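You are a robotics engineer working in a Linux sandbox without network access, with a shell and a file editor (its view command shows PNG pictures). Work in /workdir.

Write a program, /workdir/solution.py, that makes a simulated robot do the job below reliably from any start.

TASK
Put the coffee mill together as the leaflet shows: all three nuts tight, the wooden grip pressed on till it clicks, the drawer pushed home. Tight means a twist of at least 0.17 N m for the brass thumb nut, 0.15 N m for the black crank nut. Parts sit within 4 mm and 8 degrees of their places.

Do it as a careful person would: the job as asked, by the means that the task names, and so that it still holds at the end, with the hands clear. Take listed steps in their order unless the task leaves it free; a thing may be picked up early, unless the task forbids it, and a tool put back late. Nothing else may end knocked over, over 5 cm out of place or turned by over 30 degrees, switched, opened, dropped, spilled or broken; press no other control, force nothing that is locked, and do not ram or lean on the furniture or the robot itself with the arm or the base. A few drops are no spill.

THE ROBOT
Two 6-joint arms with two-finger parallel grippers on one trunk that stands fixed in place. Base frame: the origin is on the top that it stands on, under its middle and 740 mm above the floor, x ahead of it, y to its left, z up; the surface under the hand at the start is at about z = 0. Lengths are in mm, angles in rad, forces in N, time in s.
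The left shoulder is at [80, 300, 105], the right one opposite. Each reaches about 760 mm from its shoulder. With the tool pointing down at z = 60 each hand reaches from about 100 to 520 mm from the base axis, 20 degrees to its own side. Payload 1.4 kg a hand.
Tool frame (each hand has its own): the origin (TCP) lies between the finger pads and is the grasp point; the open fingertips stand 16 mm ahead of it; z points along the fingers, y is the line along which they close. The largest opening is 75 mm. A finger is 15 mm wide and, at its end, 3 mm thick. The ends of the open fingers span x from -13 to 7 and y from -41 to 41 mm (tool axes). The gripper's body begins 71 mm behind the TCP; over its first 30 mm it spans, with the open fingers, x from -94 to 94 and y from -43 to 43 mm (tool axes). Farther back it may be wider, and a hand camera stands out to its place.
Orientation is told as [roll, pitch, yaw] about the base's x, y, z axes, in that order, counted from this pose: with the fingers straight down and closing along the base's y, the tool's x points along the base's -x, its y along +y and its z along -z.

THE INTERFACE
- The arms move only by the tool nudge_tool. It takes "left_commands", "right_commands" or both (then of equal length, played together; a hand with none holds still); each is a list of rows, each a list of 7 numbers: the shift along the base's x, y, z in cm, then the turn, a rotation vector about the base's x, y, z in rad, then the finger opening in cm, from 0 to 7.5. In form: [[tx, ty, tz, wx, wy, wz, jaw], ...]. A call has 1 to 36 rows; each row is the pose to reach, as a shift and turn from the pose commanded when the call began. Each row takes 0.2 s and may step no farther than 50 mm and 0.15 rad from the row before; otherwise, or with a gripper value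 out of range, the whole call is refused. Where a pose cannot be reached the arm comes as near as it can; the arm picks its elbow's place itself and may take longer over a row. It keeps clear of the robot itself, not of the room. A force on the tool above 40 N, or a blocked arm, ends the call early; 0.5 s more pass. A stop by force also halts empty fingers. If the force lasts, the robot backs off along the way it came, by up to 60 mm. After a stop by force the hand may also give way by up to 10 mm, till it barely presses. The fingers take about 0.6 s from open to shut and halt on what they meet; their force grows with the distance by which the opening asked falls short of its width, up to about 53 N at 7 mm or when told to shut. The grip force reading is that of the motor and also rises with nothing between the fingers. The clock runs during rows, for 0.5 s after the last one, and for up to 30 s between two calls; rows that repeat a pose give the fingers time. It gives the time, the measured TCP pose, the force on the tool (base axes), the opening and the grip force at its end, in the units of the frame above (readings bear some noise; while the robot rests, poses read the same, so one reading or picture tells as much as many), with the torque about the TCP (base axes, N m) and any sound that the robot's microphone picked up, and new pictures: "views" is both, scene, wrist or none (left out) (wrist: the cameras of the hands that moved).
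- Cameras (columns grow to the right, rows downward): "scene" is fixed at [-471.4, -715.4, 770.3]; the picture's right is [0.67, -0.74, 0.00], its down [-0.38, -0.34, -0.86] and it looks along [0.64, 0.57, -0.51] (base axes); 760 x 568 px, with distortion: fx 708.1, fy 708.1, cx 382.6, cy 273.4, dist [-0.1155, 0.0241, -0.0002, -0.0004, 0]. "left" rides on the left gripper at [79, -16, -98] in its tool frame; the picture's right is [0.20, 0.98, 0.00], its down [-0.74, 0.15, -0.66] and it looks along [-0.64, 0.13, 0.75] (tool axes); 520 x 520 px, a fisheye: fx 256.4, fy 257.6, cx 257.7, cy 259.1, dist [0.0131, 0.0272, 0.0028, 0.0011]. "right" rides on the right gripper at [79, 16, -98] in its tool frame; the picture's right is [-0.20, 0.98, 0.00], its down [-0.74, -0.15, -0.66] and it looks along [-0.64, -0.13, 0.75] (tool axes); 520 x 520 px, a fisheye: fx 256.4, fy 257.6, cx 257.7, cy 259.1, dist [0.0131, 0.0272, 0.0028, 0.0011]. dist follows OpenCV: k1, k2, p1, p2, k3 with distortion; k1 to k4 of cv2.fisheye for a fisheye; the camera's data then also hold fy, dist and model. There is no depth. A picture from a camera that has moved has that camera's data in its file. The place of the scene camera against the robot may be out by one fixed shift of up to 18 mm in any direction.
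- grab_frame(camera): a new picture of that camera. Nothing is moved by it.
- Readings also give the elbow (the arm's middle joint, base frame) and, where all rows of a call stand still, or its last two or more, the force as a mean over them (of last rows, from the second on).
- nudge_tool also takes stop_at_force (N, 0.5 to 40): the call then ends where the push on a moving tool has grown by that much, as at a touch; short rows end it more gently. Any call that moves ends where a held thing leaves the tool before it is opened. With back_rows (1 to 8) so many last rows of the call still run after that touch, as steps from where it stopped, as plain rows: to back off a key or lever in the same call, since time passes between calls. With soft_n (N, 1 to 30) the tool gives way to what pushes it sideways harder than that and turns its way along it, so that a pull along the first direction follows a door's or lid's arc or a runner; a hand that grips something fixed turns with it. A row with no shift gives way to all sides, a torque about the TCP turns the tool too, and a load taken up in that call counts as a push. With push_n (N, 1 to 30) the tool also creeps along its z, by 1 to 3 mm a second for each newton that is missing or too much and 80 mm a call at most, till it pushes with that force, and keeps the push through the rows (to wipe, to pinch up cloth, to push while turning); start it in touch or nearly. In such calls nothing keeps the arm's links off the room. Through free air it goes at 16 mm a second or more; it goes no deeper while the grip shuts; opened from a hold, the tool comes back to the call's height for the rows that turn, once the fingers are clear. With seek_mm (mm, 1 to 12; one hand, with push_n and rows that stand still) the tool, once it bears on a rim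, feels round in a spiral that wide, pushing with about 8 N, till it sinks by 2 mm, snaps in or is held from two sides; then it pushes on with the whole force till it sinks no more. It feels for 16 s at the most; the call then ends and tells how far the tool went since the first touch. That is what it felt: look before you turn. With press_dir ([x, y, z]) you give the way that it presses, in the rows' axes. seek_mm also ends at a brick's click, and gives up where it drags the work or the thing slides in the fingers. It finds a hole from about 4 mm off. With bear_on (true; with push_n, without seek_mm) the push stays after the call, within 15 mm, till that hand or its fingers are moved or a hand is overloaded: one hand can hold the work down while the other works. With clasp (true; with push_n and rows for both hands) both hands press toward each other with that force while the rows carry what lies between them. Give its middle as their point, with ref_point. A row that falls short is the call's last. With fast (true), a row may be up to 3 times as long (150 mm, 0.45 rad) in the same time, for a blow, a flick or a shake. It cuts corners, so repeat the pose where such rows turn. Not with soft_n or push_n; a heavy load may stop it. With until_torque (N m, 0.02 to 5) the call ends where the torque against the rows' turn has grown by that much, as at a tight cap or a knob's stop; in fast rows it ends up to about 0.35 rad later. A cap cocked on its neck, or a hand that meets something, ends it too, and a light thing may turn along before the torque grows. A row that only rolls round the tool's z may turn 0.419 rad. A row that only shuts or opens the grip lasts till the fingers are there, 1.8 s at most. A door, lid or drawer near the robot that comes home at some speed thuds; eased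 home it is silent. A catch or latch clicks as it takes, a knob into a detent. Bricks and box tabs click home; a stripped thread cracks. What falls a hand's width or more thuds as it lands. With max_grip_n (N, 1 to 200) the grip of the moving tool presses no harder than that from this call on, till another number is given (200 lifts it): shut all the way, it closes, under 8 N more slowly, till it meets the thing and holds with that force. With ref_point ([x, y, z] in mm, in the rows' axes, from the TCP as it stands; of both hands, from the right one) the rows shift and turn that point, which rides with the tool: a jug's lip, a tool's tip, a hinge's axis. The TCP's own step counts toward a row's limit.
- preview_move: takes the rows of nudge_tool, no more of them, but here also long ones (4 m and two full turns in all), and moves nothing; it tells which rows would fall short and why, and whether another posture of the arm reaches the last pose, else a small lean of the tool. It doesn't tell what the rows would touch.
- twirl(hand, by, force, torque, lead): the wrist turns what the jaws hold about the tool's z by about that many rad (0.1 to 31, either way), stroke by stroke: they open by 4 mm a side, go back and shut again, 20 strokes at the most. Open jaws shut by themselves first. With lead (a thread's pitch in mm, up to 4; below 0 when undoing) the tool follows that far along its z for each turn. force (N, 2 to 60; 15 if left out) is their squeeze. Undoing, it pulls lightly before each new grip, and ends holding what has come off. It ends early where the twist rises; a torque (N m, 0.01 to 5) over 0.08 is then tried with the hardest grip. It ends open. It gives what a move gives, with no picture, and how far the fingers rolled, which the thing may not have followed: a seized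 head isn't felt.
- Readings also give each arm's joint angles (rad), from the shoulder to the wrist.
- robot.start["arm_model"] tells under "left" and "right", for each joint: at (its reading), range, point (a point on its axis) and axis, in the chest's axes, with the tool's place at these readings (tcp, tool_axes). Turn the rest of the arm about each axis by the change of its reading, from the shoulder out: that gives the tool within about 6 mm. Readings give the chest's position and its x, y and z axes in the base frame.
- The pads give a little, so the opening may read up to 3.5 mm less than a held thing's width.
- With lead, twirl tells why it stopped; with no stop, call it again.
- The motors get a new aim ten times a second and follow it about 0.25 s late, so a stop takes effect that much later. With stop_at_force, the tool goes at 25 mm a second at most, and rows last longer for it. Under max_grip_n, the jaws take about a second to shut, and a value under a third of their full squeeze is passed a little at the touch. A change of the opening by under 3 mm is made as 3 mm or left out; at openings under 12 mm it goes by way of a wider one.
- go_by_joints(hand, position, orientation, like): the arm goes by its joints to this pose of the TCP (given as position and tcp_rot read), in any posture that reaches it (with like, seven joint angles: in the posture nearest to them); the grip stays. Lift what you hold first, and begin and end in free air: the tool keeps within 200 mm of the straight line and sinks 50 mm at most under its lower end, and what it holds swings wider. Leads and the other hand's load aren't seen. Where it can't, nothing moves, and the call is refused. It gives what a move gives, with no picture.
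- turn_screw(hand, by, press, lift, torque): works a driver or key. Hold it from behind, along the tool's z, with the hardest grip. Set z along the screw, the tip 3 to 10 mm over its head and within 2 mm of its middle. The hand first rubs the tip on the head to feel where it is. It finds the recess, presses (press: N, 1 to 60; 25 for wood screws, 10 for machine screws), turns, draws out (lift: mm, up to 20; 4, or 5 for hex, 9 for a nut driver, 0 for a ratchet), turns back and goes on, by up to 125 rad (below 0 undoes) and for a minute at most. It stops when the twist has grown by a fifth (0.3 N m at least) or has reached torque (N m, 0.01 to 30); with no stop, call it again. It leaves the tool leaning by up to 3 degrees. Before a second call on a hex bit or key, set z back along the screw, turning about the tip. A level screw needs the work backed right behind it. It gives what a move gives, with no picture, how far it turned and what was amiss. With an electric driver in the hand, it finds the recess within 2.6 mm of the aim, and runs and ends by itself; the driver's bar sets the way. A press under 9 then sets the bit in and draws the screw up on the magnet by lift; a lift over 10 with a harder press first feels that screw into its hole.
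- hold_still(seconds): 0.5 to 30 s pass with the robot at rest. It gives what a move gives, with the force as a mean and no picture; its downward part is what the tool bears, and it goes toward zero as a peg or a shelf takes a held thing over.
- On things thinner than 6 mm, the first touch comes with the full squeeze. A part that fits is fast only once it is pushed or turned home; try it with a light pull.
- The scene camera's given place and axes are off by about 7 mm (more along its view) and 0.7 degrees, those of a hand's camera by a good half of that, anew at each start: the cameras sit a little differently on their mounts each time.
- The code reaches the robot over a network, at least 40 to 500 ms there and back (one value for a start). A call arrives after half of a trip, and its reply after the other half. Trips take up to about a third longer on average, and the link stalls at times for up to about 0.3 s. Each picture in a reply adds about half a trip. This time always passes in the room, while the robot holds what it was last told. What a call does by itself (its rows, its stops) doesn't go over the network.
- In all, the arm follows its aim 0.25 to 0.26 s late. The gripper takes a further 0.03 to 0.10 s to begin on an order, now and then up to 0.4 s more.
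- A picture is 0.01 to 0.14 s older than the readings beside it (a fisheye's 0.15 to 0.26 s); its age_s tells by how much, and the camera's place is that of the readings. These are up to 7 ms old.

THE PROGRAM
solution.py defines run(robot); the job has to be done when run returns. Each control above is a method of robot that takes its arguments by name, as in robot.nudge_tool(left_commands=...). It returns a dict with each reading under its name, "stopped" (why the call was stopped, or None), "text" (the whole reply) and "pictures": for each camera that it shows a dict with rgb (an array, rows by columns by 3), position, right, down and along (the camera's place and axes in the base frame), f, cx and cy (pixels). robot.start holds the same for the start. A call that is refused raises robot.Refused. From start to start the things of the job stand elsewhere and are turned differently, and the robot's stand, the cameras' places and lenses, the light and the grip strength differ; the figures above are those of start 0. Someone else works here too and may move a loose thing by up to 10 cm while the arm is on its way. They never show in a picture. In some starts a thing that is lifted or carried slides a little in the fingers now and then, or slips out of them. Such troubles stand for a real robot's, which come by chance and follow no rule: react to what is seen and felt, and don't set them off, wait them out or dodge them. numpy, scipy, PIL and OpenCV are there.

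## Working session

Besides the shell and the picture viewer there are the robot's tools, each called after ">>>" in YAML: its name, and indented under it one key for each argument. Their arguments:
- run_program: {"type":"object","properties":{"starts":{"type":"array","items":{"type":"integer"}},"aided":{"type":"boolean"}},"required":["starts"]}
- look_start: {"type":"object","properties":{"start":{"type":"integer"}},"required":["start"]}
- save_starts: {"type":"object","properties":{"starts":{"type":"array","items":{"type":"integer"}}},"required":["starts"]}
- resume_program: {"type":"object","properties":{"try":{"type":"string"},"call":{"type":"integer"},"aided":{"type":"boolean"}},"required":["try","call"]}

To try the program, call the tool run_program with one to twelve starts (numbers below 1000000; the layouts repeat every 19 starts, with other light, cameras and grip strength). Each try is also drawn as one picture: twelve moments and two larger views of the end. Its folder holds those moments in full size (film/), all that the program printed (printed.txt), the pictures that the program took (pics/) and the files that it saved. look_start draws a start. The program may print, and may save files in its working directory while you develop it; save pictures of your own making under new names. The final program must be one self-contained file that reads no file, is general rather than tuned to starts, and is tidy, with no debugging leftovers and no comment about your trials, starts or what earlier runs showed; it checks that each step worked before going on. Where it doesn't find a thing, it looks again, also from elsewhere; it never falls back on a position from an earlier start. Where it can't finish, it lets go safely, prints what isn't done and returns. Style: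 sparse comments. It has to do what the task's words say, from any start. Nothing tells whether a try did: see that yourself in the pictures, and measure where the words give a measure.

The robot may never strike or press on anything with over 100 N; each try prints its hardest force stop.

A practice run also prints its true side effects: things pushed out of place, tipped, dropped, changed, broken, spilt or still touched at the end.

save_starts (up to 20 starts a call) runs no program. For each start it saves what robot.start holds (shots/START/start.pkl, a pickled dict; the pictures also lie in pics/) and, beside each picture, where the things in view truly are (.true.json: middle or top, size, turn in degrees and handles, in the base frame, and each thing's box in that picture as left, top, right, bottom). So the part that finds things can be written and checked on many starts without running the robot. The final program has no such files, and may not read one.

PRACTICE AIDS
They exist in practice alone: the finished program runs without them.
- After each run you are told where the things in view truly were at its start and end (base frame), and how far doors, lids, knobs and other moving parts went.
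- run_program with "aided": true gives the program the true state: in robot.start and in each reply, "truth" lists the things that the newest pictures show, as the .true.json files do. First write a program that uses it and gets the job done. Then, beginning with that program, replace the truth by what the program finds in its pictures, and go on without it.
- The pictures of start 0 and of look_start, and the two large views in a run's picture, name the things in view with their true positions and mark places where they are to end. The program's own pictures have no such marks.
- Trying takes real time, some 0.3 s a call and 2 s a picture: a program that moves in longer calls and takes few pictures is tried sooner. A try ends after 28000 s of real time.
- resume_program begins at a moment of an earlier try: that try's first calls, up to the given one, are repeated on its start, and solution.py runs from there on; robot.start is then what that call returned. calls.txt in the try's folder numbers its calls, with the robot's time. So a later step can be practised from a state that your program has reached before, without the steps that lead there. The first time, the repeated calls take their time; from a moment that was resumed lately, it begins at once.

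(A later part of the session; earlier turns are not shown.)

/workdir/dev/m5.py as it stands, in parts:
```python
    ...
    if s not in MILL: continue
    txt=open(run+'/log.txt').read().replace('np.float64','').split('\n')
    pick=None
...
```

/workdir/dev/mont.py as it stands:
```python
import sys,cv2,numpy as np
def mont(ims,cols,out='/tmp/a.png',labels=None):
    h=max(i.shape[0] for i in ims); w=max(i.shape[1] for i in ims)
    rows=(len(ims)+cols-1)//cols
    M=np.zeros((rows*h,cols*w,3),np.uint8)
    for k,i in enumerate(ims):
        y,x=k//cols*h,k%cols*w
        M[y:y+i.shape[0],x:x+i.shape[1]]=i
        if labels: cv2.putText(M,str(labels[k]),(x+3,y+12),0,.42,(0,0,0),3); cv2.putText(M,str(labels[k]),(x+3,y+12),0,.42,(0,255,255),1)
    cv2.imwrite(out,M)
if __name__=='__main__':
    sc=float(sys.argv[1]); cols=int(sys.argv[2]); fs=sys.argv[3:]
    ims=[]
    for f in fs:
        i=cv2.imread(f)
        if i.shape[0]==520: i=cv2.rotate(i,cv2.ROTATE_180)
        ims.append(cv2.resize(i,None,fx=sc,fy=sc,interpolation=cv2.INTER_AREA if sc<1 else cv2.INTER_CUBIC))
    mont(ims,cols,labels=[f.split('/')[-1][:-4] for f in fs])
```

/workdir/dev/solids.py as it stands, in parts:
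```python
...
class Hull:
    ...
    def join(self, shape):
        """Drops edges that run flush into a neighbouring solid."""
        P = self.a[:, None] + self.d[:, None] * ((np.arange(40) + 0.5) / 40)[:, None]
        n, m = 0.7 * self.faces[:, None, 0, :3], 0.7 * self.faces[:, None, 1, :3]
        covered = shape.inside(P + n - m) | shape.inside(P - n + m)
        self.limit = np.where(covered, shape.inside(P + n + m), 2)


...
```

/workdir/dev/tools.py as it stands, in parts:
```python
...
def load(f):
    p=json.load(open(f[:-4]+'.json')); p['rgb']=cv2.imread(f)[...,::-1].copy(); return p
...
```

```bash
cd /workdir/dev; grep -h "\] spindle\|locate spindle\|\] washer\|locate washer" ../runs/039*/log.txt | sed 's/np.float64//g' | cut -c1-150; ls ../runs/039_start30/ | grep -i "spindle" | head -8; ./lg 039_start31 150 | sed -n '/===== 8/,$p' | head -12; grep -h "\] crank\|locate crank" ../runs/039*/log.txt | cut -c1-120 | head -14
```

```text
[22] spindle (0.40 [270.47 347.24  63.71] 1.14)
[22] washer (0.40 [ 328.58 -194.21   17.55] 0.61)
[43] locate spindle [(0.40 2.10 0) (0.38 1.90 0) (0.38 1.80 0)]
[49] obs [ 0.17 -0.24 -1.  ][0.2 0.7 0. ] mill [-0.38  0.53 -0.  ] spindle [0.99 0.11 0.16][0.3 1.8 0.1] 0.07 rin:50 bod:51 spi:34
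[51] obs [ 0.53 -0.46 -1.07][-0.2  0.3 -0. ] mill [-1.19  1.04  0.  ] spindle [0.07 0.03 0.  ][-0.  -0.   0.1] 0.03 rin:53 bod:50 spi:34
[53] obs [ 0.35  0.02 -0.53][0.1 0.3 0. ] mill [-0.78 -0.04 -0.  ] spindle [0.42 0.19 0.03][ 0.2 -1.3 -0.1] 0.27 rin:51 bod:51 spi:24
[55] obs [-0.1   0.43 -1.75][0.1 0.5 0. ] mill [ 0.22 -0.97 -0.  ] spindle [0.68 0.15 0.15][ 0.1 -0.8  0. ] 0.47 rin:49 bod:52 spi:30
[57] obs [ 0.27 -0.05 -0.17][-0.3  0.4  0. ] mill [-0.6   0.12 -0.  ] spindle [-0.49  0.03 -0.07][-0.3 -3.6  0.2] 0.16 rin:55 bod:52 spi:32
[59] obs [ 0.17 -0.41 -0.87][-0.1  0.1 -0. ] mill [-0.39  0.91  0.  ] spindle [-0.39  0.05 -0.04][-0.4 -2.6  0.2] 0.26 rin:47 bod:49 spi:29
[61] obs [-0.08 -0.07 -0.9 ][-0.   0.3 -0. ] mill [0.17 0.17 0.  ] spindle [0.15 0.22 0.01][-0.4 -0.3  0.6] 0.08 rin:50 bod:52 spi:37
[63] obs [ 0.25 -0.07 -0.92][-0.1 -0.1  0. ] mill [-0.55  0.16 -0.  ] spindle [-0.65 -0.06 -0.08][-0.1 -1.7 -0.1] 0.05 rin:55 bod:54 spi:30
[65] obs [ 0.14 -0.09 -1.92][ 0.1 -0.4  0. ] mill [-0.31  0.2  -0.  ] spindle [-0.3  -0.15 -0.03][ 0.2 -0.3 -0.1] -0.28 rin:58 bod:56 spi:24
[67] obs [ 0.4   0.03 -2.28][ 0.  -0.2  0. ] mill [-0.91 -0.07 -0.  ] spindle [-0.04 -0.05 -0.02][ 0.3  1.3 -0.1] -0.18 rin:57 bod:59 spi:29
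[69] obs [-0.17  0.2  -1.61][ 0.7  0.9 -0. ] mill [ 0.38 -0.45  0.  ] spindle [0.12 0.08 0.  ][ 0.2 -0.4  0.1] 0.14 rin:57 bod:54 spi:25
[71] obs [-0.09 -0.03 -1.49][ 0.4  0.7 -0. ] mill [0.2  0.07 0.  ] spindle [ 0.01 -0.02  0.08][ 0.1  0.  -0. ] 0.24 rin:57 bod:55 spi:27
[73] obs [-0.18 -0.09 -0.97][0.3 0.4 0. ] mill [ 0.41  0.2  -0.  ] spindle [ 0.35 -0.11  0.91][ 0.4  0.6 -0.4] 0.41 rin:57 bod:54 spi:27
[76] obs [-0.03 -0.04 -0.85][ 0.2  0.3 -0. ] mill [0.07 0.1  0.  ] spindle [-1.47 -0.32  0.01][ 0.   2.9 -0.2] 0.04 rin:57 bod:54 spi:26
[78] obs [ 0.25 -0.34 -1.39][ 0.2  0.1 -0. ] mill [-0.57  0.76  0.  ] spindle [-0.61 -0.2  -0.02][-0.1  4.6 -0.1] -0.06 rin:53 bod:55 spi:40
[79] obs [-0.6   0.65 -0.67][0.  0.6 0. ] mill [ 1.34 -1.46 -0.  ] spindle [-0.54 -0.14 -0.02][-0.3  0.7  0.1] -0.04 rin:52 bod:51 spi:40
[81] obs [-0.22 -0.04  0.09][ 0.1  0.9 -0. ] mill [0.49 0.08 0.  ] spindle [0.4  0.08 0.05][ 0.2 -0.2 -0. ] 0.12 rin:53 bod:56 spi:38
[83] obs [ 0.08 -0.19  0.03][0.  0.6 0. ] mill [-0.18  0.43 -0.  ] spindle [0.6  0.13 0.08][ 0.2 -0.4 -0. ] 0.24 rin:55 bod:57 spi:40
[85] obs [ 0.81 -0.    0.33][-0.5  0.2  0. ] mill [-1.82  0.01 -0.  ] spindle [0.4  0.05 0.06][0.  0.7 0. ] 0.08 rin:58 bod:56 spi:42
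[87] obs [0.12 0.04 0.28][-0.4  0.3 -0. ] mill [-0.26 -0.08  0.  ] spindle [-0.7  -0.12 -0.06][-0.4 -0.1  0.1] -0.05 rin:56 bod:55 spi:36
[89] obs [-0.26  0.12  0.22][-0.1  0.6  0. ] mill [ 0.58 -0.27 -0.  ] spindle [-0.9  -0.04 -0.13][-0.2 -0.6  0.6] 0.00 rin:58 bod:55 spi:37
[91] obs [-0.03 -0.02  0.33][-0.2  0.5  0. ] mill [ 0.07  0.04 -0.  ] spindle [-0.45 -0.15  0.14][-0.1  0.4  0.5] 0.06 rin:58 bod:55 spi:39
[22] spindle (0.44 [285.63 345.99  64.06] 0.34)
[22] washer (0.36 [ 331.78 -199.19   17.93] 0.56)
[49] locate spindle [(0.35 1.50 0) (0.34 1.50 0) (0.32 1.20 0)]
[50] locate spindle [(0.46 3.60 0) (0.44 3.40 0) (0.17 -0.10 7) (0.16 -0.30 1)]
[56] obs [ 0.5   0.42 -0.68][-0.   0.6  0. ] mill [-1.13 -0.93 -0.  ] spindle [-0.13 -0.02  0.02][ 0.1 -0.7 -0. ] 0.04 rin:55 bod:56 spi:26
[58] obs [ 0.76 -0.13 -0.58][-0.5  0.4  0. ] mill [-1.7   0.29 -0.  ] spindle [0.32 0.02 0.05][ 0.2  1.5 -0.1] 0.04 rin:50 bod:56 spi:29
[60] obs [ 0.15  0.05 -0.52][-0.4  0.5 -0. ] mill [-0.33 -0.12  0.  ] spindle [ 0.08 -0.01  0.03][ 0.1  0.4 -0.1] 0.05 rin:54 bod:57 spi:27
[62] obs [-0.22  0.11 -0.14][-0.2  0.6 -0. ] mill [ 0.5  -0.25  0.  ] spindle [0.57 0.09 0.09][ 0.2 -0.2 -0.2] 0.17 rin:54 bod:58 spi:29
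[64] obs [ 0.24 -0.23 -0.02][-0.3  0.5 -0. ] mill [-0.54  0.52  0.  ] spindle [ 0.16  0.09 -0.04][ 0.2 -0.1 -0.2] -0.08 rin:53 bod:57 spi:29
[66] obs [ 0.18 -0.21  0.13][-0.4  0.4 -0. ] mill [-0.41  0.48 -0.  ] spindle [-0.28  0.27 -1.18][0.2 1.3 0. ] -0.51 rin:54 bod:59 spi:30
[68] obs [ 0.16 -0.21  0.61][-0.6  0.1 -0. ] mill [-0.36  0.47  0.  ] spindle [ 0.09  0.12 -0.09][-0.1 -1.2  0.1] -0.05 rin:55 bod:60 spi:33
[69] obs [-0.06  0.    0.41][-0.7  0.1  0. ] mill [ 0.13 -0.01 -0.  ] spindle [ 0.06  0.01 -0.01][-0.1 -0.3  0.1] -0.06 rin:52 bod:58 spi:32
[71] obs [-0.26  0.07  0.43][-0.4  0.3  0. ] mill [ 0.59 -0.15 -0.  ] spindle [ 0.18 -0.01  0.08][-0.  -0.7  0. ] 0.19 rin:51 bod:60 spi:33
[73] obs [ 0.37  0.39 -0.05][-0.2  0.4 -0. ] mill [-0.84 -0.89  0.  ] spindle [0.32 0.02 0.05][-0.  -0.1  0. ] 0.05 rin:54 bod:59 spi:31
[75] obs [ 0.06 -0.01  0.61][-0.4  0.2  0. ] mill [-0.13  0.01 -0.  ] spindle [-0.09 -0.08 -0.08][ 0.1  0.6 -0.1] -0.40 rin:52 bod:57 spi:31
[77] obs [-0.13 -0.08  0.14][-0.5  0.3  0. ] mill [ 0.3   0.19 -0.  ] spindle [-0.35 -0.38 -0.2 ][0.1 0.2 0.2] -0.18 rin:53 bod:57 spi:31
[79] obs [-0.25 -0.43 -0.06][-0.4  0.4 -0. ] mill [0.56 0.96 0.  ] spindle [-0.05 -0.06  0.02][ 0.1 -0.6 -0. ] -0.02 rin:54 bod:61 spi:44
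[81] obs [-0.05 -0.3   0.06][-0.5  0.3 -0. ] mill [0.12 0.68 0.  ] spindle [-0.02 -0.05 -0.01][-0.   0.2  0.1] -0.14 rin:51 bod:60 spi:45
[83] obs [ 0.17 -0.05  0.2 ][-0.5  0.3  0. ] mill [-0.39  0.12 -0.  ] spindle [-0.05 -0.12 -0.24][-0.1 -1.3  0.4] -0.15 rin:56 bod:61 spi:43
[85] obs [-0.01 -0.13  0.54][-0.4  0.1 -0. ] mill [0.02 0.3  0.  ] spindle [ 1.69  0.73 -0.57][ 0.2  0.5 -0.7] -0.23 rin:62 bod:63 spi:35
[22] spindle (0.39 [277.63 392.71  65.03] 1.79)
[22] washer (0.28 [ 336.41 -148.01   16.71] 0.35)
[91] locate spindle [(0.46 2.60 1) (0.46 2.60 0) (0.45 2.50 0) (0.45 2.50 0)]
[98] obs [ 0.68  0.24 -1.12][-0.9 -0.1  0.1] mill [-1.53 -0.54 -0.01] spindle [-0.71  0.14 -0.22][-0.5 -3.2  0.2] -0.02 rin:48 bod:53 spi:29
[100] obs [ 0.5  -0.47 -1.89][-1.  -0.5 -0. ] mill [-1.13  1.06  0.  ] spindle [0.12 0.05 0.01][-0.  -0.2  0. ] 0.08 rin:48 bod:56 spi:34
[102] obs [ 0.07 -0.14 -2.23][-0.7 -0.5 -0. ] mill [-0.16  0.31  0.  ] spindle [ 0.02 -0.    0.01][0.  0.1 0. ] 0.01 rin:47 bod:55 spi:33
[104] obs [ 0.07  0.26 -1.81][-1.  -0.5  0. ] mill [-0.16 -0.58 -0.  ] spindle [-0.37 -0.03 -0.02][-0.1 -1.8 -0. ] 0.11 rin:48 bod:58 spi:19
[106] obs [-0.25  0.35 -1.88][-1.1 -0.7  0. ] mill [ 0.55 -0.8  -0.  ] spindle [-0.2  -0.09  0.02][-0.2  0.3 -0. ] -0.01 rin:50 bod:58 spi:18
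[108] obs [ 0.31 -0.25 -2.55][-1.1 -0.5  0. ] mill [-0.71  0.56 -0.  ] spindle [-0.1   0.05 -0.09][ 0.2 -0.9  0. ] -0.14 rin:50 bod:57 spi:24
[110] obs [-0.1   0.09 -2.42][-1.  -0.3 -0. ] mill [ 0.23 -0.21  0.  ] spindle [-0.31  0.12 -0.36][ 0.3  0.4 -0. ] -0.12 rin:50 bod:57 spi:27
[22] spindle (0.33 [178.67 346.24  62.03] 0.43)
[22] washer (0.27 [ 233.71 -194.58   17.53] 0.11)
[52] locate spindle [(0.44 2.40 0) (0.44 2.40 0) (0.42 2.30 0) (0.17 -0.20 1)]
[58] obs [-0.    0.69 -1.31][-0.7 -0.4  0. ] mill [ 0.01 -1.56 -0.  ] spindle [ 0.1   0.07 -0.02][ 0.3  0.7 -0.1] 0.01 rin:49 bod:56 spi:29
[60] obs [ 0.34 -0.14 -1.5 ][-0.4 -0.2  0. ] mill [-0.76  0.31 -0.  ] spindle [0.51 0.1  0.1 ][0.  2.5 0. ] 0.28 rin:48 bod:56 spi:26
[62] obs [-0.38 -0.01 -0.92][ 0.  -0.3 -0. ] mill [0.85 0.03 0.  ] spindle [0.75 0.24 0.  ][ 0.3 -0.4 -0.1] 0.13 rin:50 bod:55 spi:29
[64] obs [-0.07 -0.13 -1.24][-0.6 -0.2 -0. ] mill [0.16 0.28 0.  ] spindle [0.41 0.15 0.01][ 0.2 -1.1 -0.1] 0.13 rin:49 bod:58 spi:23
[66] obs [ 0.23 -0.23 -0.7 ][-0.3 -0.5  0. ] mill [-0.53  0.51 -0.  ] spindle [0.4  0.06 0.07][ 0.2 -0.8 -0.1] 0.15 rin:50 bod:54 spi:24
[68] obs [ 0.23 -0.18 -1.46][-0.8 -0.7 -0. ] mill [-0.52  0.42  0.  ] spindle [-0.24 -0.04 -0.01][-0.4  1.8  0.2] 0.00 rin:50 bod:56 spi:30
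[70] obs [-0.08  0.4  -1.7 ][-0.6 -0.4  0. ] mill [ 0.19 -0.91 -0.  ] spindle [ 0.13 -0.27 -0.36][ 0.9  3.7 -0.4] -0.28 rin:48 bod:56 spi:28
[72] obs [ 0.03 -0.08 -1.43][-0.6 -0.6  0. ] mill [-0.08  0.18 -0.  ] spindle [-0.4   0.05 -0.23][-0.2 -1.1  0.2] -0.17 rin:48 bod:57 spi:30
[73] obs [-0.29  0.42 -1.41][-0.6 -0.2 -0. ] mill [ 0.65 -0.95  0.  ] spindle [-0.43  0.06 -0.17][-0.2 -1.9  0.1] -0.24 rin:51 bod:55 spi:30
[75] obs [ 0.13 -0.39 -0.69][-0.  -0.4  0. ] mill [-0.29  0.88 -0.  ] spindle [0.56 0.51 0.04][-1.2 -7.6  0.4] 0.15 rin:47 bod:54 spi:33
[77] obs [ 0.11 -0.24 -0.76][-0.2 -0.4 -0. ] mill [-0.25  0.54  0.  ] spindle [-1.95 -0.23 -0.35][-0.6  0.4  0. ] -0.21 rin:51 bod:54 spi:34
[78] obs [-0.17 -0.19 -1.83][-0.4 -0.9 -0. ] mill [0.37 0.42 0.  ] spindle [-0.02  0.   -0.02][-0.   0.2  0. ] -0.06 rin:45 bod:56 spi:30
[80] obs [-0.18  0.2  -1.42][-0.3 -0.6 -0. ] mill [ 0.4  -0.45  0.  ] spindle [-0.11  0.01 -0.09][ 0.1  0.2 -0. ] -0.22 rin:49 bod:56 spi:31
[82] obs [-0.14  0.39 -1.55][-0.1 -0.5 -0. ] mill [ 0.31 -0.88  0.  ] spindle [-0.03  0.01 -0.02][0.  0.1 0. ] -0.04 rin:48 bod:55 spi:31
[84] obs [ 0.26  0.04 -1.77][-0.2 -0.4  0. ] mill [-0.59 -0.1  -0.  ] spindle [-0.4   0.03 -0.3 ][ 0.2  0.6 -0. ] -0.10 rin:50 bod:54 spi:33
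[86] obs [ 0.17 -0.11 -1.51][-0.2 -0.2  0. ] mill [-0.38  0.24 -0.  ] spindle [ 0.36 -0.04  0.11][ 0.2  1.5 -0.1] 0.07 rin:51 bod:55 spi:30
[88] obs [-0.07 -0.05 -1.35][-0.4 -0.3  0. ] mill [ 0.15  0.1  -0.  ] spindle [-0.39 -0.18  0.07][ 0.1  1.2 -0.1] 0.05 rin:50 bod:56 spi:35
[90] obs [-0.18 -0.26 -1.42][-0.3 -0.4 -0. ] mill [0.39 0.59 0.  ] spindle [-0.05 -0.04  0.01][ 0.3  0.6 -0.1] -0.03 rin:50 bod:55 spi:38
[92] obs [ 0.19  0.1  -1.5 ][-0.5 -0.2 -0. ] mill [-0.43 -0.21  0.  ] spindle [0.22 0.05 0.  ][ 0.2  0.7 -0.1] -0.01 rin:47 bod:56 spi:38
[94] obs [ 0.04  0.   -1.29][-0.7 -0.1 -0. ] mill [-0.1 -0.   0. ] spindle [0.2  0.03 0.06][ 0.1  0.3 -0. ] 0.18 rin:49 bod:56 spi:39
[96] obs [ 0.22 -0.06 -1.58][-0.8 -0.3  0. ] mill [-0.5   0.12 -0.  ] spindle [0.19 0.07 0.21][ 0.  -0.3  0.1] 0.12 rin:48 bod:54 spi:35
[98] obs [-0.12 -0.31 -1.07][-0.4 -0.4  0. ] mill [ 0.27  0.69 -0.  ] spindle [-0.46  0.04  0.12][ 0.1  0.9 -0. ] 0.12 rin:47 bod:51 spi:36
[22] spindle (0.30 [228.87 297.93  63.46] 0.41)
[22] washer (0.47 [ 284.15 -243.26   17.68] 0.28)
[162] obs [ 0.68 -0.05 -1.27][-0.  -0.5  0.1] mill [-1.54  0.12 -0.01] spindle [-1.16  0.29 -0.61][-0.1 -4.2  0.3] -0.27 rin:57 bod:55 spi:28
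[164] obs [-0.15 -0.67 -1.3 ][-0.3 -0.9 -0. ] mill [0.33 1.51 0.  ] spindle [ 0.    0.16 -0.18][-0.1  0.3  0.2] -0.20 rin:53 bod:56 spi:27
[166] obs [-0.08  0.24 -1.56][-0.4 -0.6 -0. ] mill [ 0.18 -0.55  0.  ] spindle [ 0.02  0.1  -0.11][-0.1  0.1  0.1] -0.11 rin:54 bod:58 spi:31
[168] obs [ 0.05  0.24 -2.  ][-0.  -0.4  0. ] mill [-0.12 -0.55 -0.  ] spindle [ 0.01  0.07 -0.09][-0.   0.1  0.1] -0.13 rin:54 bod:58 spi:32
[170] obs [ 0.3  -0.39 -1.47][-0.4 -0.9  0. ] mill [-0.69  0.87 -0.  ] spindle [-1.1  -0.06 -0.28][-0.2  0.9  0.1] -0.61 rin:51 bod:56 spi:30
[172] obs [-0.12 -0.16 -1.75][-0.  -0.9  0. ] mill [ 0.27  0.36 -0.  ] spindle [-0.84 -0.25  0.05][-0.2  0.6 -0.2] -0.08 rin:51 bod:59 spi:21
[174] obs [-0.09  0.34 -2.28][ 0.1 -0.5  0. ] mill [ 0.21 -0.77 -0.  ] spindle [-2.55 -0.42 -0.15][-0.1  3.7 -0.4] -0.06 rin:56 bod:60 spi:29
[176] obs [ 0.05 -0.05 -1.83][ 0.2 -0.3 -0. ] mill [-0.12  0.11  0.  ] spindle [ 0.24 -0.09  0.11][ 0.3  2.1 -0.2] 0.01 rin:54 bod:59 spi:33
[178] obs [-0.12 -0.03 -1.64][-0.2 -0.3 -0. ] mill [0.27 0.07 0.  ] spindle [0.85 0.04 0.13][ 0.5  1.3 -0.2] 0.17 rin:52 bod:60 spi:36
[180] obs [ 0.11  0.31 -1.65][-0.4 -0.   0. ] mill [-0.26 -0.69 -0.  ] spindle [ 0.17 -0.01 -0.04][ 0.3  1.2 -0.2] -0.26 rin:56 bod:61 spi:40
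[182] obs [ 0.23 -0.08 -1.45][-0.4 -0.   0. ] mill [-0.51  0.17 -0.01] spindle [ 0.29  0.11 -0.14][ 0.2  0.5 -0.1] -0.35 rin:56 bod:62 spi:41
[184] obs [ 0.19 -0.06 -0.83][-0.6  0.   0. ] mill [-0.43  0.12 -0.  ] spindle [-0.08  0.03 -0.16][ 0.1  0.3 -0. ] -0.45 rin:59 bod:61 spi:41
[186] obs [ 0.09 -0.24 -1.1 ][-0.4 -0.1 -0. ] mill [-0.2   0.54  0.  ] spindle [-0.97  0.12 -0.51][0.1 1.6 0.1] -0.15 rin:62 bod:58 spi:34
[188] obs [ 0.05 -0.19 -1.11][-0.6 -0.2 -0. ] mill [-0.11  0.43  0.  ] spindle [-0.1  -0.14  0.28][-0.1 -0.6  0.2] 0.10 rin:61 bod:55 spi:33
[22] spindle (0.37 [222.03 398.61  62.15] 0.60)
[22] washer (0.37 [ 274.45 -145.18   17.86] 0.46)
[65] locate spindle [(0.44 2.50 0) (0.44 2.40 0) (0.42 2.30 0)]
[72] obs [-0.3   0.68 -0.5 ][0.2 0.4 0. ] mill [ 0.67 -1.52 -0.  ] spindle [ 0.73  0.27 -0.16][-0.  -0.2  0.2] -0.14 rin:54 bod:57 spi:32
[74] obs [ 0.11 -0.31 -0.15][-0.2  0.3 -0. ] mill [-0.24  0.7   0.  ] spindle [ 0.12  0.03 -0.01][0.1 0.5 0. ] -0.03 rin:53 bod:55 spi:34
[76] obs [ 0.03 -0.35 -0.39][-0.1  0.3  0. ] mill [-0.07  0.78 -0.  ] spindle [ 0.32  0.12 -0.06][ 0.1  0.6 -0. ] -0.10 rin:50 bod:57 spi:36
[78] obs [ 0.01 -0.05 -0.46][-0.1  0.3 -0. ] mill [-0.01  0.1   0.  ] spindle [ 0.05  0.02 -0.02][ 0.1  0.5 -0. ] -0.08 rin:54 bod:57 spi:34
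[80] obs [ 0.11  0.16 -0.41][-0.1  0.1  0. ] mill [-0.25 -0.37 -0.  ] spindle [-0.37  0.1   0.05][0.3 1.3 0.1] 0.09 rin:51 bod:60 spi:36
[82] obs [ 0.06  0.2  -0.37][0.  0.2 0. ] mill [-0.15 -0.46 -0.  ] spindle [-0.11 -0.05 -0.05][-0.1  0.6  0.1] -0.26 rin:55 bod:62 spi:43
[84] obs [ 0.16 -0.09 -0.1 ][0.  0.1 0. ] mill [-0.36  0.21 -0.  ] spindle [-0.39 -0.1  -0.11][-0.   0.4  0. ] -0.44 rin:55 bod:63 spi:40
[86] obs [ 0.03 -0.15 -0.03][ 0. -0. -0.] mill [-0.07  0.35  0.  ] spindle [-0.45 -0.11 -0.1 ][ 0.   0.3 -0. ] -0.37 rin:57 bod:63 spi:41
[88] obs [-0.01  0.15  0.22][0.1 0.1 0. ] mill [ 0.01 -0.33 -0.  ] spindle [-0.86  0.01 -0.09][-0.1 -0.3  0.4] 0.02 rin:58 bod:63 spi:39
[90] obs [ 0.13 -0.01  0.01][-0.   0.1 -0. ] mill [-0.29  0.03  0.  ] spindle [ 0.03 -0.22  0.01][0.1 0.2 0.1] -0.06 rin:58 bod:60 spi:38
[22] spindle (0.36 [233.69 297.93  62.87] 1.02)
[22] washer (0.40 [ 278.98 -244.65   17.47] 0.43)
[47] locate spindle [(0.42 2.30 0) (0.41 2.20 0) (0.42 2.20 0)]
[53] obs [ 0.35  0.2  -0.1 ][ 0.4 -0.  -0. ] mill [-0.79 -0.46  0.01] spindle [0.06 0.12 0.08][-0.1  0.8  0.2] 0.18 rin:45 bod:58 spi:28
[55] obs [ 0.26 -0.37  0.11][ 0.6 -0.1  0. ] mill [-0.59  0.83 -0.  ] spindle [0.26 0.01 0.08][0.1 1.1 0. ] 0.16 rin:45 bod:56 spi:26
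[57] obs [ 0.09 -0.08  0.51][ 0.3 -0.2 -0. ] mill [-0.21  0.18  0.  ] spindle [-1.34  0.2  -0.53][-0.6 -7.2  1. ] -0.10 rin:45 bod:52 spi:33
[59] obs [ 0.14 -0.11  0.75][ 0.1 -0.2  0. ] mill [-0.31  0.25 -0.  ] spindle [-0.4  -0.08 -0.01][-0.2 -0.3  0.2] 0.03 rin:44 bod:54 spi:27
[60] obs [ 0.2   0.02 -0.44][-0.  -0.2 -0. ] mill [-0.44 -0.04  0.  ] spindle [ 0.3  -0.01  0.24][-0.  -0.1  0.1] 0.67 rin:47 bod:59 spi:29
[62] obs [ 0.21  0.3  -0.8 ][ 0.1  0.1 -0. ] mill [-0.48 -0.67  0.  ] spindle [0.09 0.01 0.13][ 0.  -0.3  0.1] 0.45 rin:48 bod:60 spi:28
[64] obs [ 0.03  0.29 -0.99][0.4 0.2 0. ] mill [-0.06 -0.65 -0.  ] spindle [0.19 0.03 0.12][ 0.  -0.9  0.1] 0.37 rin:48 bod:58 spi:25
[66] obs [-0.36  0.17 -0.18][0.2 0.1 0. ] mill [ 0.81 -0.37 -0.  ] spindle [ 0.39 -0.04  0.23][ 0.1 -0.3 -0. ] 0.50 rin:44 bod:58 spi:24
[68] obs [-0.01 -0.15 -0.24][ 0.2 -0.1  0. ] mill [ 0.02  0.33 -0.  ] spindle [ 0.58 -0.1   0.67][ 0.1 -1.6  0.4] 0.27 rin:42 bod:59 spi:29
[70] obs [-0.04 -0.19  0.09][ 0.1 -0.2  0. ] mill [ 0.1   0.43 -0.  ] spindle [-0.08  0.02  0.09][-0.  -0.2  0.2] 0.16 rin:42 bod:58 spi:31
[71] obs [ 0.19 -0.38 -0.63][ 0.1 -0.1 -0. ] mill [-0.43  0.86  0.01] spindle [0.   0.03 0.03][-0.   0.1  0.1] 0.16 rin:49 bod:58 spi:31
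[73] obs [ 0.05 -0.   -1.03][ 0.3  0.1 -0. ] mill [-0.12  0.01  0.  ] spindle [-0.01  0.01  0.04][0.  0.3 0.1] 0.16 rin:49 bod:58 spi:27
[75] obs [-0.1   0.28 -0.87][0.2 0.2 0. ] mill [ 0.23 -0.64 -0.  ] spindle [ 0.03 -0.01  0.1 ][-0.  -0.7  0. ] 0.31 rin:47 bod:57 spi:24
[77] obs [ 0.09 -0.02 -0.99][ 0.2  0.2 -0. ] mill [-0.2   0.04  0.  ] spindle [ 0.17 -0.13  0.21][ 0.  -0.3  0.2] 0.06 rin:51 bod:60 spi:26
[79] obs [0.06 0.09 0.05][0.1 0.1 0. ] mill [-0.13 -0.21 -0.  ] spindle [0.23 0.   0.06][-0.1  0.3  0.1] 0.07 rin:52 bod:60 spi:26
[81] obs [0.14 0.27 0.1 ][ 0.2 -0.1  0. ] mill [-0.31 -0.61 -0.01] spindle [-0.01 -0.03  0.04][-0.  -0.6  0. ] 0.08 rin:52 bod:59 spi:24
[83] obs [-0.29 -0.28  0.24][ 0.1 -0.2 -0. ] mill [0.65 0.63 0.  ] spindle [0.14 0.01 0.04][0.1 0.2 0. ] 0.09 rin:50 bod:59 spi:25
[85] obs [ 0.03 -0.2  -0.25][ 0.2 -0.  -0. ] mill [-0.08  0.45  0.  ] spindle [ 0.08 -0.07  0.08][-0.  -0.5  0. ] 0.09 rin:55 bod:59 spi:24
[87] obs [ 0.22  0.15 -0.21][0.1 0.  0. ] mill [-0.49 -0.33 -0.  ] spindle [ 0.04 -0.02  0.08][-0.2 -1.1  0.1] 0.22 rin:57 bod:61 spi:22
[90] obs [ 0.08  0.07 -0.19][ 0.1 -0.   0. ] mill [-0.17 -0.16 -0.  ] spindle [0.76 0.06 0.53][-0.6 -3.2  0.3] 0.22 rin:57 bod:60 spi:27
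[92] obs [-0.12 -0.21 -0.51][ 0.1  0.  -0. ] mill [0.26 0.47 0.  ] spindle [ 0.73 -0.12  0.21][ 0.1  1.4 -0.1] 0.01 rin:51 bod:59 spi:25
[93] obs [-0.05  0.02 -0.33][0.2 0.1 0. ] mill [ 0.12 -0.05 -0.  ] spindle [-0.02 -0.02  0.04][ 0.  -0.4 -0. ] 0.12 rin:51 bod:61 spi:24
[96] obs [0.03 0.15 0.06][0.2 0.2 0. ] mill [-0.07 -0.34 -0.  ] spindle [0.31 0.07 0.01][0.3 0.1 0. ] -0.00 rin:51 bod:61 spi:23
[98] obs [ 0.01 -0.2  -0.17][ 0.1  0.2 -0. ] mill [-0.03  0.45  0.  ] spindle [ 0.67 -0.04  0.16][-0.1 -0.2 -0. ] 0.03 rin:50 bod:61 spi:29
[99] obs [-0.15  0.08 -0.54][0.2 0.2 0. ] mill [ 0.35 -0.19 -0.  ] spindle [ 0.12 -0.01  0.02][-0.1  0.1  0. ] -0.02 rin:51 bod:61 spi:22
[101] obs [ 0.   -0.06 -0.54][ 0.3 -0.  -0. ] mill [-0.01  0.15  0.  ] spindle [0.3  0.03 0.08][ 0.1 -0.6  0. ] 0.14 rin:52 bod:62 spi:23
[103] obs [0.23 0.11 0.47][ 0.1 -0.1  0. ] mill [-0.51 -0.25 -0.  ] spindle [2.24 0.03 1.42][0.7 4.6 0. ] 0.55 rin:57 bod:62 spi:30
[105] obs [-0.07 -0.03 -0.15][ 0.1 -0.1 -0. ] mill [0.16 0.06 0.  ] spindle [0.51 0.21 0.03][ 0.5  3.  -0.1] 0.08 rin:56 bod:63 spi:35
[106] obs [-0.2   0.29  0.46][0.3 0.1 0. ] mill [ 0.44 -0.66 -0.01] spindle [0.07 0.04 0.01][0.1 0.3 0. ] 0.10 rin:51 bod:54 spi:38
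[108] obs [0.32 0.2  0.81][ 0.4  0.  -0. ] mill [-0.71 -0.44  0.  ] spindle [ 0.06  0.05 -0.12][ 0.2  0.7 -0.1] -0.37 rin:53 bod:52 spi:39
[110] obs [-0.03 -0.11  0.79][ 0.2  0.  -0. ] mill [ 0.06  0.25 -0.  ] spindle [-0.29 -0.24  0.06][ 0.   0.6 -0. ] -0.09 rin:53 bod:52 spi:33
[112] obs [-0.03 -0.14  0.88][ 0. -0.  0.] mill [ 0.06  0.32 -0.  ] spindle [-0.18 -0.18  0.07][0.  0.4 0. ] 0.02 rin:52 bod:53 spi:33
[114] obs [ 0.04 -0.08  1.09][ 0.1 -0.2 -0. ] mill [-0.1   0.18  0.  ] spindle [-0.25 -0.14  0.01][0.  0.1 0. ] -0.08 rin:55 bod:52 spi:38
[116] obs [0.15 0.09 0.82][ 0.2 -0.1  0. ] mill [-0.33 -0.21 -0.  ] spindle [-0.35  0.02 -0.03][-0.1 -0.5  0.6] 0.02 rin:55 bod:54 spi:34
[118] obs [0.1  0.05 0.75][ 0.2 -0.1  0. ] mill [-0.21 -0.11 -0.  ] spindle [-0.42 -0.03 -0.11][0.1 1.1 0.4] -0.03 rin:55 bod:53 spi:33
o0156_obs_spindle.png
o0160_obs_spindle.png
o0162_obs_spindle.png
o0164_obs_spindle.png
o0165_obs_spindle.png
o0166_obs_spindle.png
o0167_obs_spindle.png
o0168_obs_spindle.png
[423] ===== 8 crank
[423] ---- checkpoint step8
[425] locate crank [(0.53 4.40 7) (0.53 4.40 7) (0.53 4.40 7) (0.53 4.40 7)]
[425] shift crank 7.14 -> right [240. 0.99 8. ] 0 3.60 7.14 0 0
[429] gripped crank 19.60 20 [-0.72 0.68 -0.87][-0.2 0.1 0.1]
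[429] in hand [ 0.11 -0.52 0.14][ 1.5 -0.2 0.5] 0.24
[433] put down crank [-0.32 -0.36 -1.67][ 0.1 -0.1 0.2] 1.45
[437] locate crank [(0.44 2.60 0) (0.44 2.60 0) (0.44 2.60 0) (0.44 2.60 0)]
[437] shift crank 0.45 -> left [315. 345.99 8. ] None 9.17 nan nan 0.45
[441] gripped crank 11.40 34.96 [-0.27 -0.59 -2.26][0.2 0. 0.3]
[441] TROUBLE the crank was missed
[441] ---- checkpoint trouble
[22] crank (0.44 [ 411.84 -110.7    20.16] 3.69)
[424] locate crank [(0.55 5.10 4) (0.55 5.00 4) (0.55 5.00 4) (0.55 5.00 4)]
[432] obs [ 0.29  0.05 -0.59][-0.1  1.  -0.1] mill [-0.65 -0.11  0.01] crank [-0.37 -0.24  0.33][ 0.4 -0.5  0.3] 0.19 sp
[434] obs [ 0.64 -0.01  0.26][-0.4  0.7 -0. ] mill [-1.43  0.03  0.  ] crank [-0.1  -0.02  0.04][ 0.1 -0.1  0.1] 0.13 sp
[436] obs [ 0.42 -0.19  0.22][-0.5  0.2  0. ] mill [-0.95  0.43 -0.  ] crank [ 0.32 -0.07  0.26][0.1 0.3 0.1] 0.22 spi:2
[438] obs [-0.18 -0.23  0.02][-0.2  0.4 -0. ] mill [0.41 0.52 0.  ] crank [-0.02 -0.05  0.1 ][ 0.1  0.1 -0.1] 0.16 spi:3
[440] obs [-0.2  -0.1  -0.47][-0.1  0.5  0. ] mill [ 0.45  0.23 -0.  ] crank [0.19 0.03 0.11][ 0.1  0.2 -0.1] 0.22 spi:2
[442] obs [ 0.02  0.08 -0.37][-0.1  0.4 -0. ] mill [-0.06 -0.18  0.  ] crank [0.11 0.07 0.04][ 0.   0.3 -0.1] 0.20 spi:2
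[444] obs [ 0.15 -0.05  0.17][-0.2  0.4 -0. ] mill [-0.35  0.12  0.  ] crank [ 0.06 -0.02  0.38][ 0.3  0.8 -0. ] 0.13 sp
[446] obs [ 0.09 -0.1   0.01][-0.3  0.5  0. ] mill [-0.21  0.23 -0.  ] crank [ 0.15 -0.08 -0.03][ 0.4 -0.  -0.2] -0.06 s
[451] obs [-0.3   0.14 -0.67][ 0.3 -0.2  0. ] mill [ 0.68 -0.3  -0.  ] crank [-0.15  0.06  0.19][-0.4 -0.2 -0.2] 0.11 sp
[457] locate crank [(0.61 5.50 4) (0.18 -0.00 6) (0.11 -0.20 10)]
[464] obs [-2.36  1.23 -0.79][-0.5  0.2  0.1] mill [ 5.31 -2.78 -0.01] crank [ 0.4 -0.2 -0.3][-0.4  0.3 -0.3] -0.24 (cra
[466] obs [-0.89  0.03 -2.67][-0.7  0.6  0.1] mill [ 2.   -0.06 -0.01] crank [ 0.12 -0.03 -0.2 ][-0.   0.1  0.2] -0.54 (
```

```bash
cd /workdir/dev; python mont.py 0.9 4 ../runs/039_start30/o0156_obs_spindle.png ../runs/039_start30/o0164_obs_spindle.png ../runs/039_start30/o0165_obs_spindle.png ../runs/039_start33/o0057_obs_spindle.png ../runs/039_start24/o0407_obs_bush.png ../runs/039_start24/o0438_obs_bush.png ../runs/039_start24/o0439_obs_bush.png ../runs/039_start24/o0393_obs_bush.png
```

```text
(no output)
```

View /tmp/a.png

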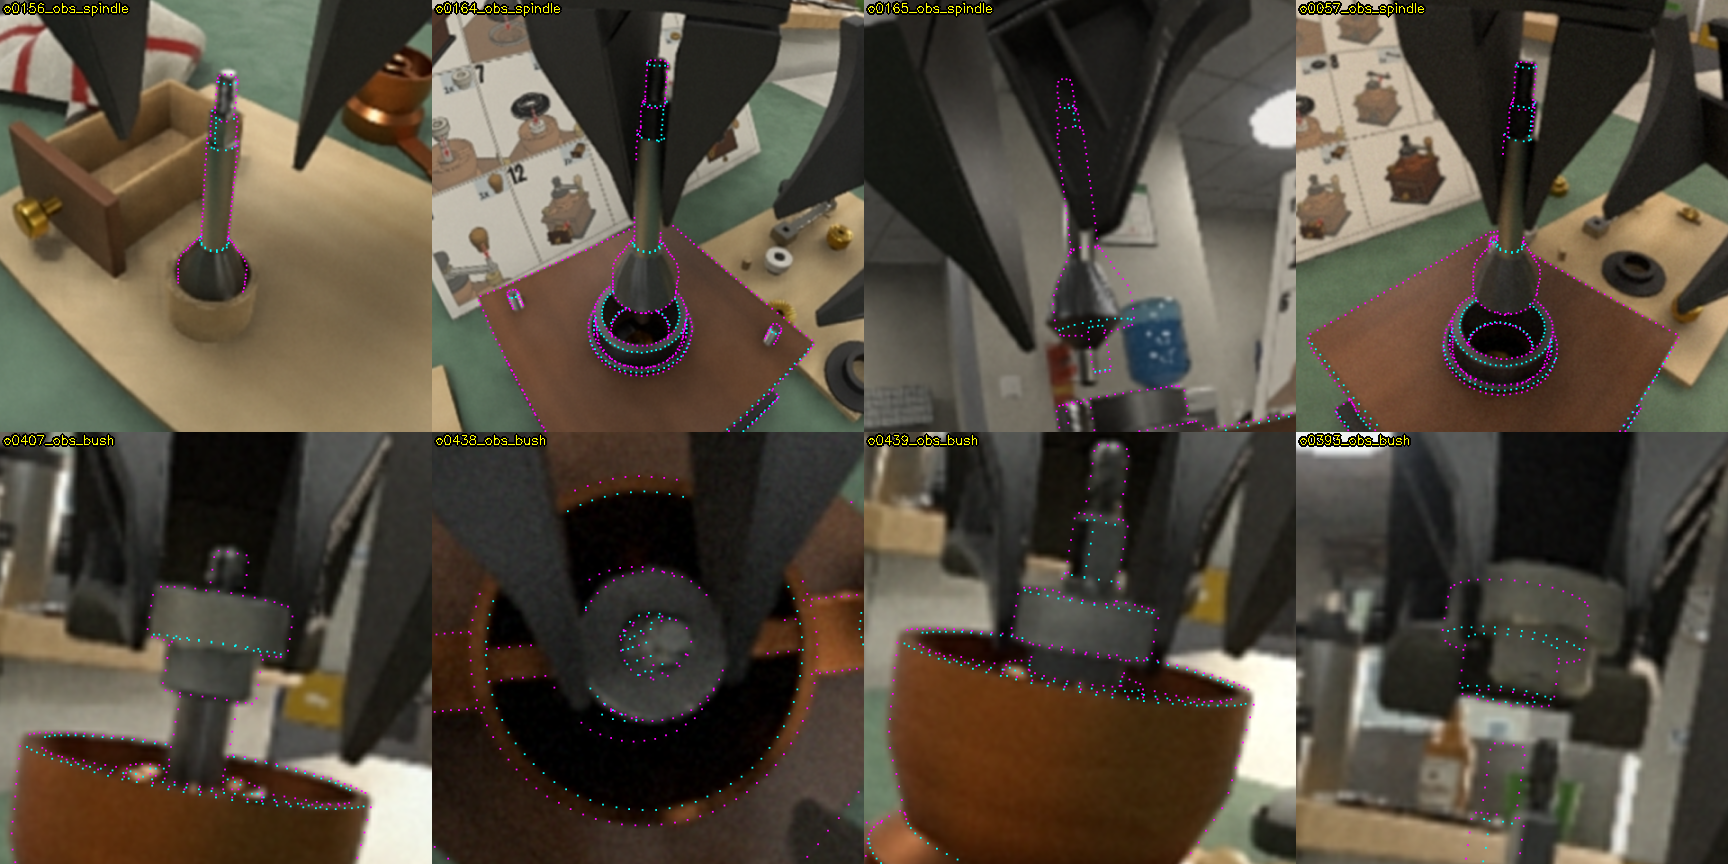

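```bash
cd /workdir/dev; python - <<'E'
import glob,pickle,re
out=[]
for s in (23,24,26,28,31,33):
    fs=sorted(glob.glob(f'../runs/039_start{s}/o*_obs_spindle.png'))
    for f in fs[2:6]:
        p=pickle.load(open(f.replace('_spindle.png','.pkl'),'rb'))
        if p[6] is None: out.append(f); break
print(' '.join(out))
open('/tmp/l.txt','w').write(' '.join(out))
E
python mont.py 1.2 3 $(cat /tmp/l.txt); grep -h "check bush\|check cover\|check spindle\|check ring\|check hopper" ../runs/039*/log.txt | sed 's/np.float64//g' | cut -c1-120 | sort -k3,3 -s
```

```text
../runs/039_start23/o0052_obs_spindle.png ../runs/039_start24/o0059_obs_spindle.png ../runs/039_start26/o0101_obs_spindle.png ../runs/039_start28/o0061_obs_spindle.png ../runs/039_start31/o0075_obs_spindle.png ../runs/039_start33/o0056_obs_spindle.png
[383] check bush 0.82 [-0.62  0.08  0.54] 1.06 [([331.00 137.00 135.00] [126.00 143.00] -73.00 0)]
[547] check bush 0.85 [ 0.07 -0.69  2.35] 1.33 [([301.00 64.00 135.00] [126.00 143.00] 3.00 0)]
[394] check bush 0.77 [0.27 0.04 1.9 ] 0.58 [([273.00 174.00 135.00] [126.00 143.00] 58.00 0)]
[422] check cover 0.56 [ 0.03 -0.18 -0.52] 0.87 [([331.00 137.00 143.00] [136.00 149.00] -64.00 0)]
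[573] check cover 0.57 [-0.31 -0.37  0.38] 0.72 [([301.00 64.00 143.00] [136.00 149.00] 61.00 0)]
[423] check cover 0.62 [-0.29  0.75  0.32] 0.18 [([272.00 175.00 143.00] [136.00 149.00] -59.00 0)]
[144] check hopper 0.51 [ 0.75 -0.44  0.27] 0.09 [([332.00 137.00 110.00] [84.00 136.00] -43.00 0)]
[144] check hopper 0.53 [0.42 0.19 0.26] 0.42 [([320.00 115.00 110.00] [84.00 136.00] -158.00 0)]
[143] check hopper 0.54 [-0.07  0.16  0.79] 0.23 [([209.00 121.00 110.00] [84.00 136.00] 134.00 0)]
[225] check hopper 0.56 [-0.4  -0.55  0.5 ] 0.36 [([300.00 62.00 110.00] [84.00 136.00] -131.00 0)]
[143] check hopper 0.53 [-0.41  0.53  0.47] 0.06 [([273.00 174.00 110.00] [84.00 136.00] -51.00 0)]
[158] check hopper 0.47 [-0.51  0.76  0.23] 0.34 [([258.00 75.00 110.00] [84.00 136.00] 142.00 0)]
[41] check ring 0.74 [ 0.03  0.52 -1.47] 1.95 [([332.00 137.00 92.00] [84.00 100.00] -95.00 0)]
[47] check ring 0.61 [-0.91 -0.54  0.55] 0.58 [([319.00 114.00 92.00] [84.00 100.00] 39.00 0)]
[89] check ring 0.57 [ 0.63 -0.45  0.42] 3.17 [([310.00 169.00 92.00] [84.00 100.00] -3.00 0)]
[50] check ring 0.59 [-0.58 -0.67  0.52] 0.25 [([208.00 120.00 92.00] [84.00 100.00] 86.00 0)]
[47] check ring 0.62 [-0.27 -0.22  0.58] 0.21 [([301.00 63.00 92.00] [84.00 100.00] -73.00 0)]
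[63] check ring 0.67 [-0.76 -0.2  -0.01] 0.06 [([272.00 174.00 92.00] [84.00 100.00] 18.00 0)]
[45] check ring 0.50 [-0.72  0.19  0.51] 0.32 [([258.00 75.00 92.00] [84.00 100.00] -76.00 0)]
[95] check spindle 0.43 [ 0.37 -0.16 -1.89] 2.93 [([332.00 137.00 118.00] [62.00 173.00] -139.00 0)]
[89] check spindle 0.52 [ 0.01  0.28 -0.34] 3.09 [([314.00 117.00 117.00] [60.00 174.00] -138.00 6)]
[102] check spindle 0.46 [ 0.05 -0.06 -1.5 ] 2.13 [([209.00 121.00 118.00] [62.00 173.00] 162.00 0)]
[191] check spindle 0.43 [ 0.07 -0.66 -1.62] 1.68 [([301.00 63.00 118.00] [62.00 173.00] -165.00 0)]
[93] check spindle 0.45 [ 0.32  0.04 -1.19] 3.88 [([267.00 175.00 117.00] [60.00 175.00] -168.00 7)]
[122] check spindle 0.41 [-0.2 -0.2 -0.7] 1.48 [([259.00 75.00 118.00] [62.00 173.00] -165.00 0)]
```

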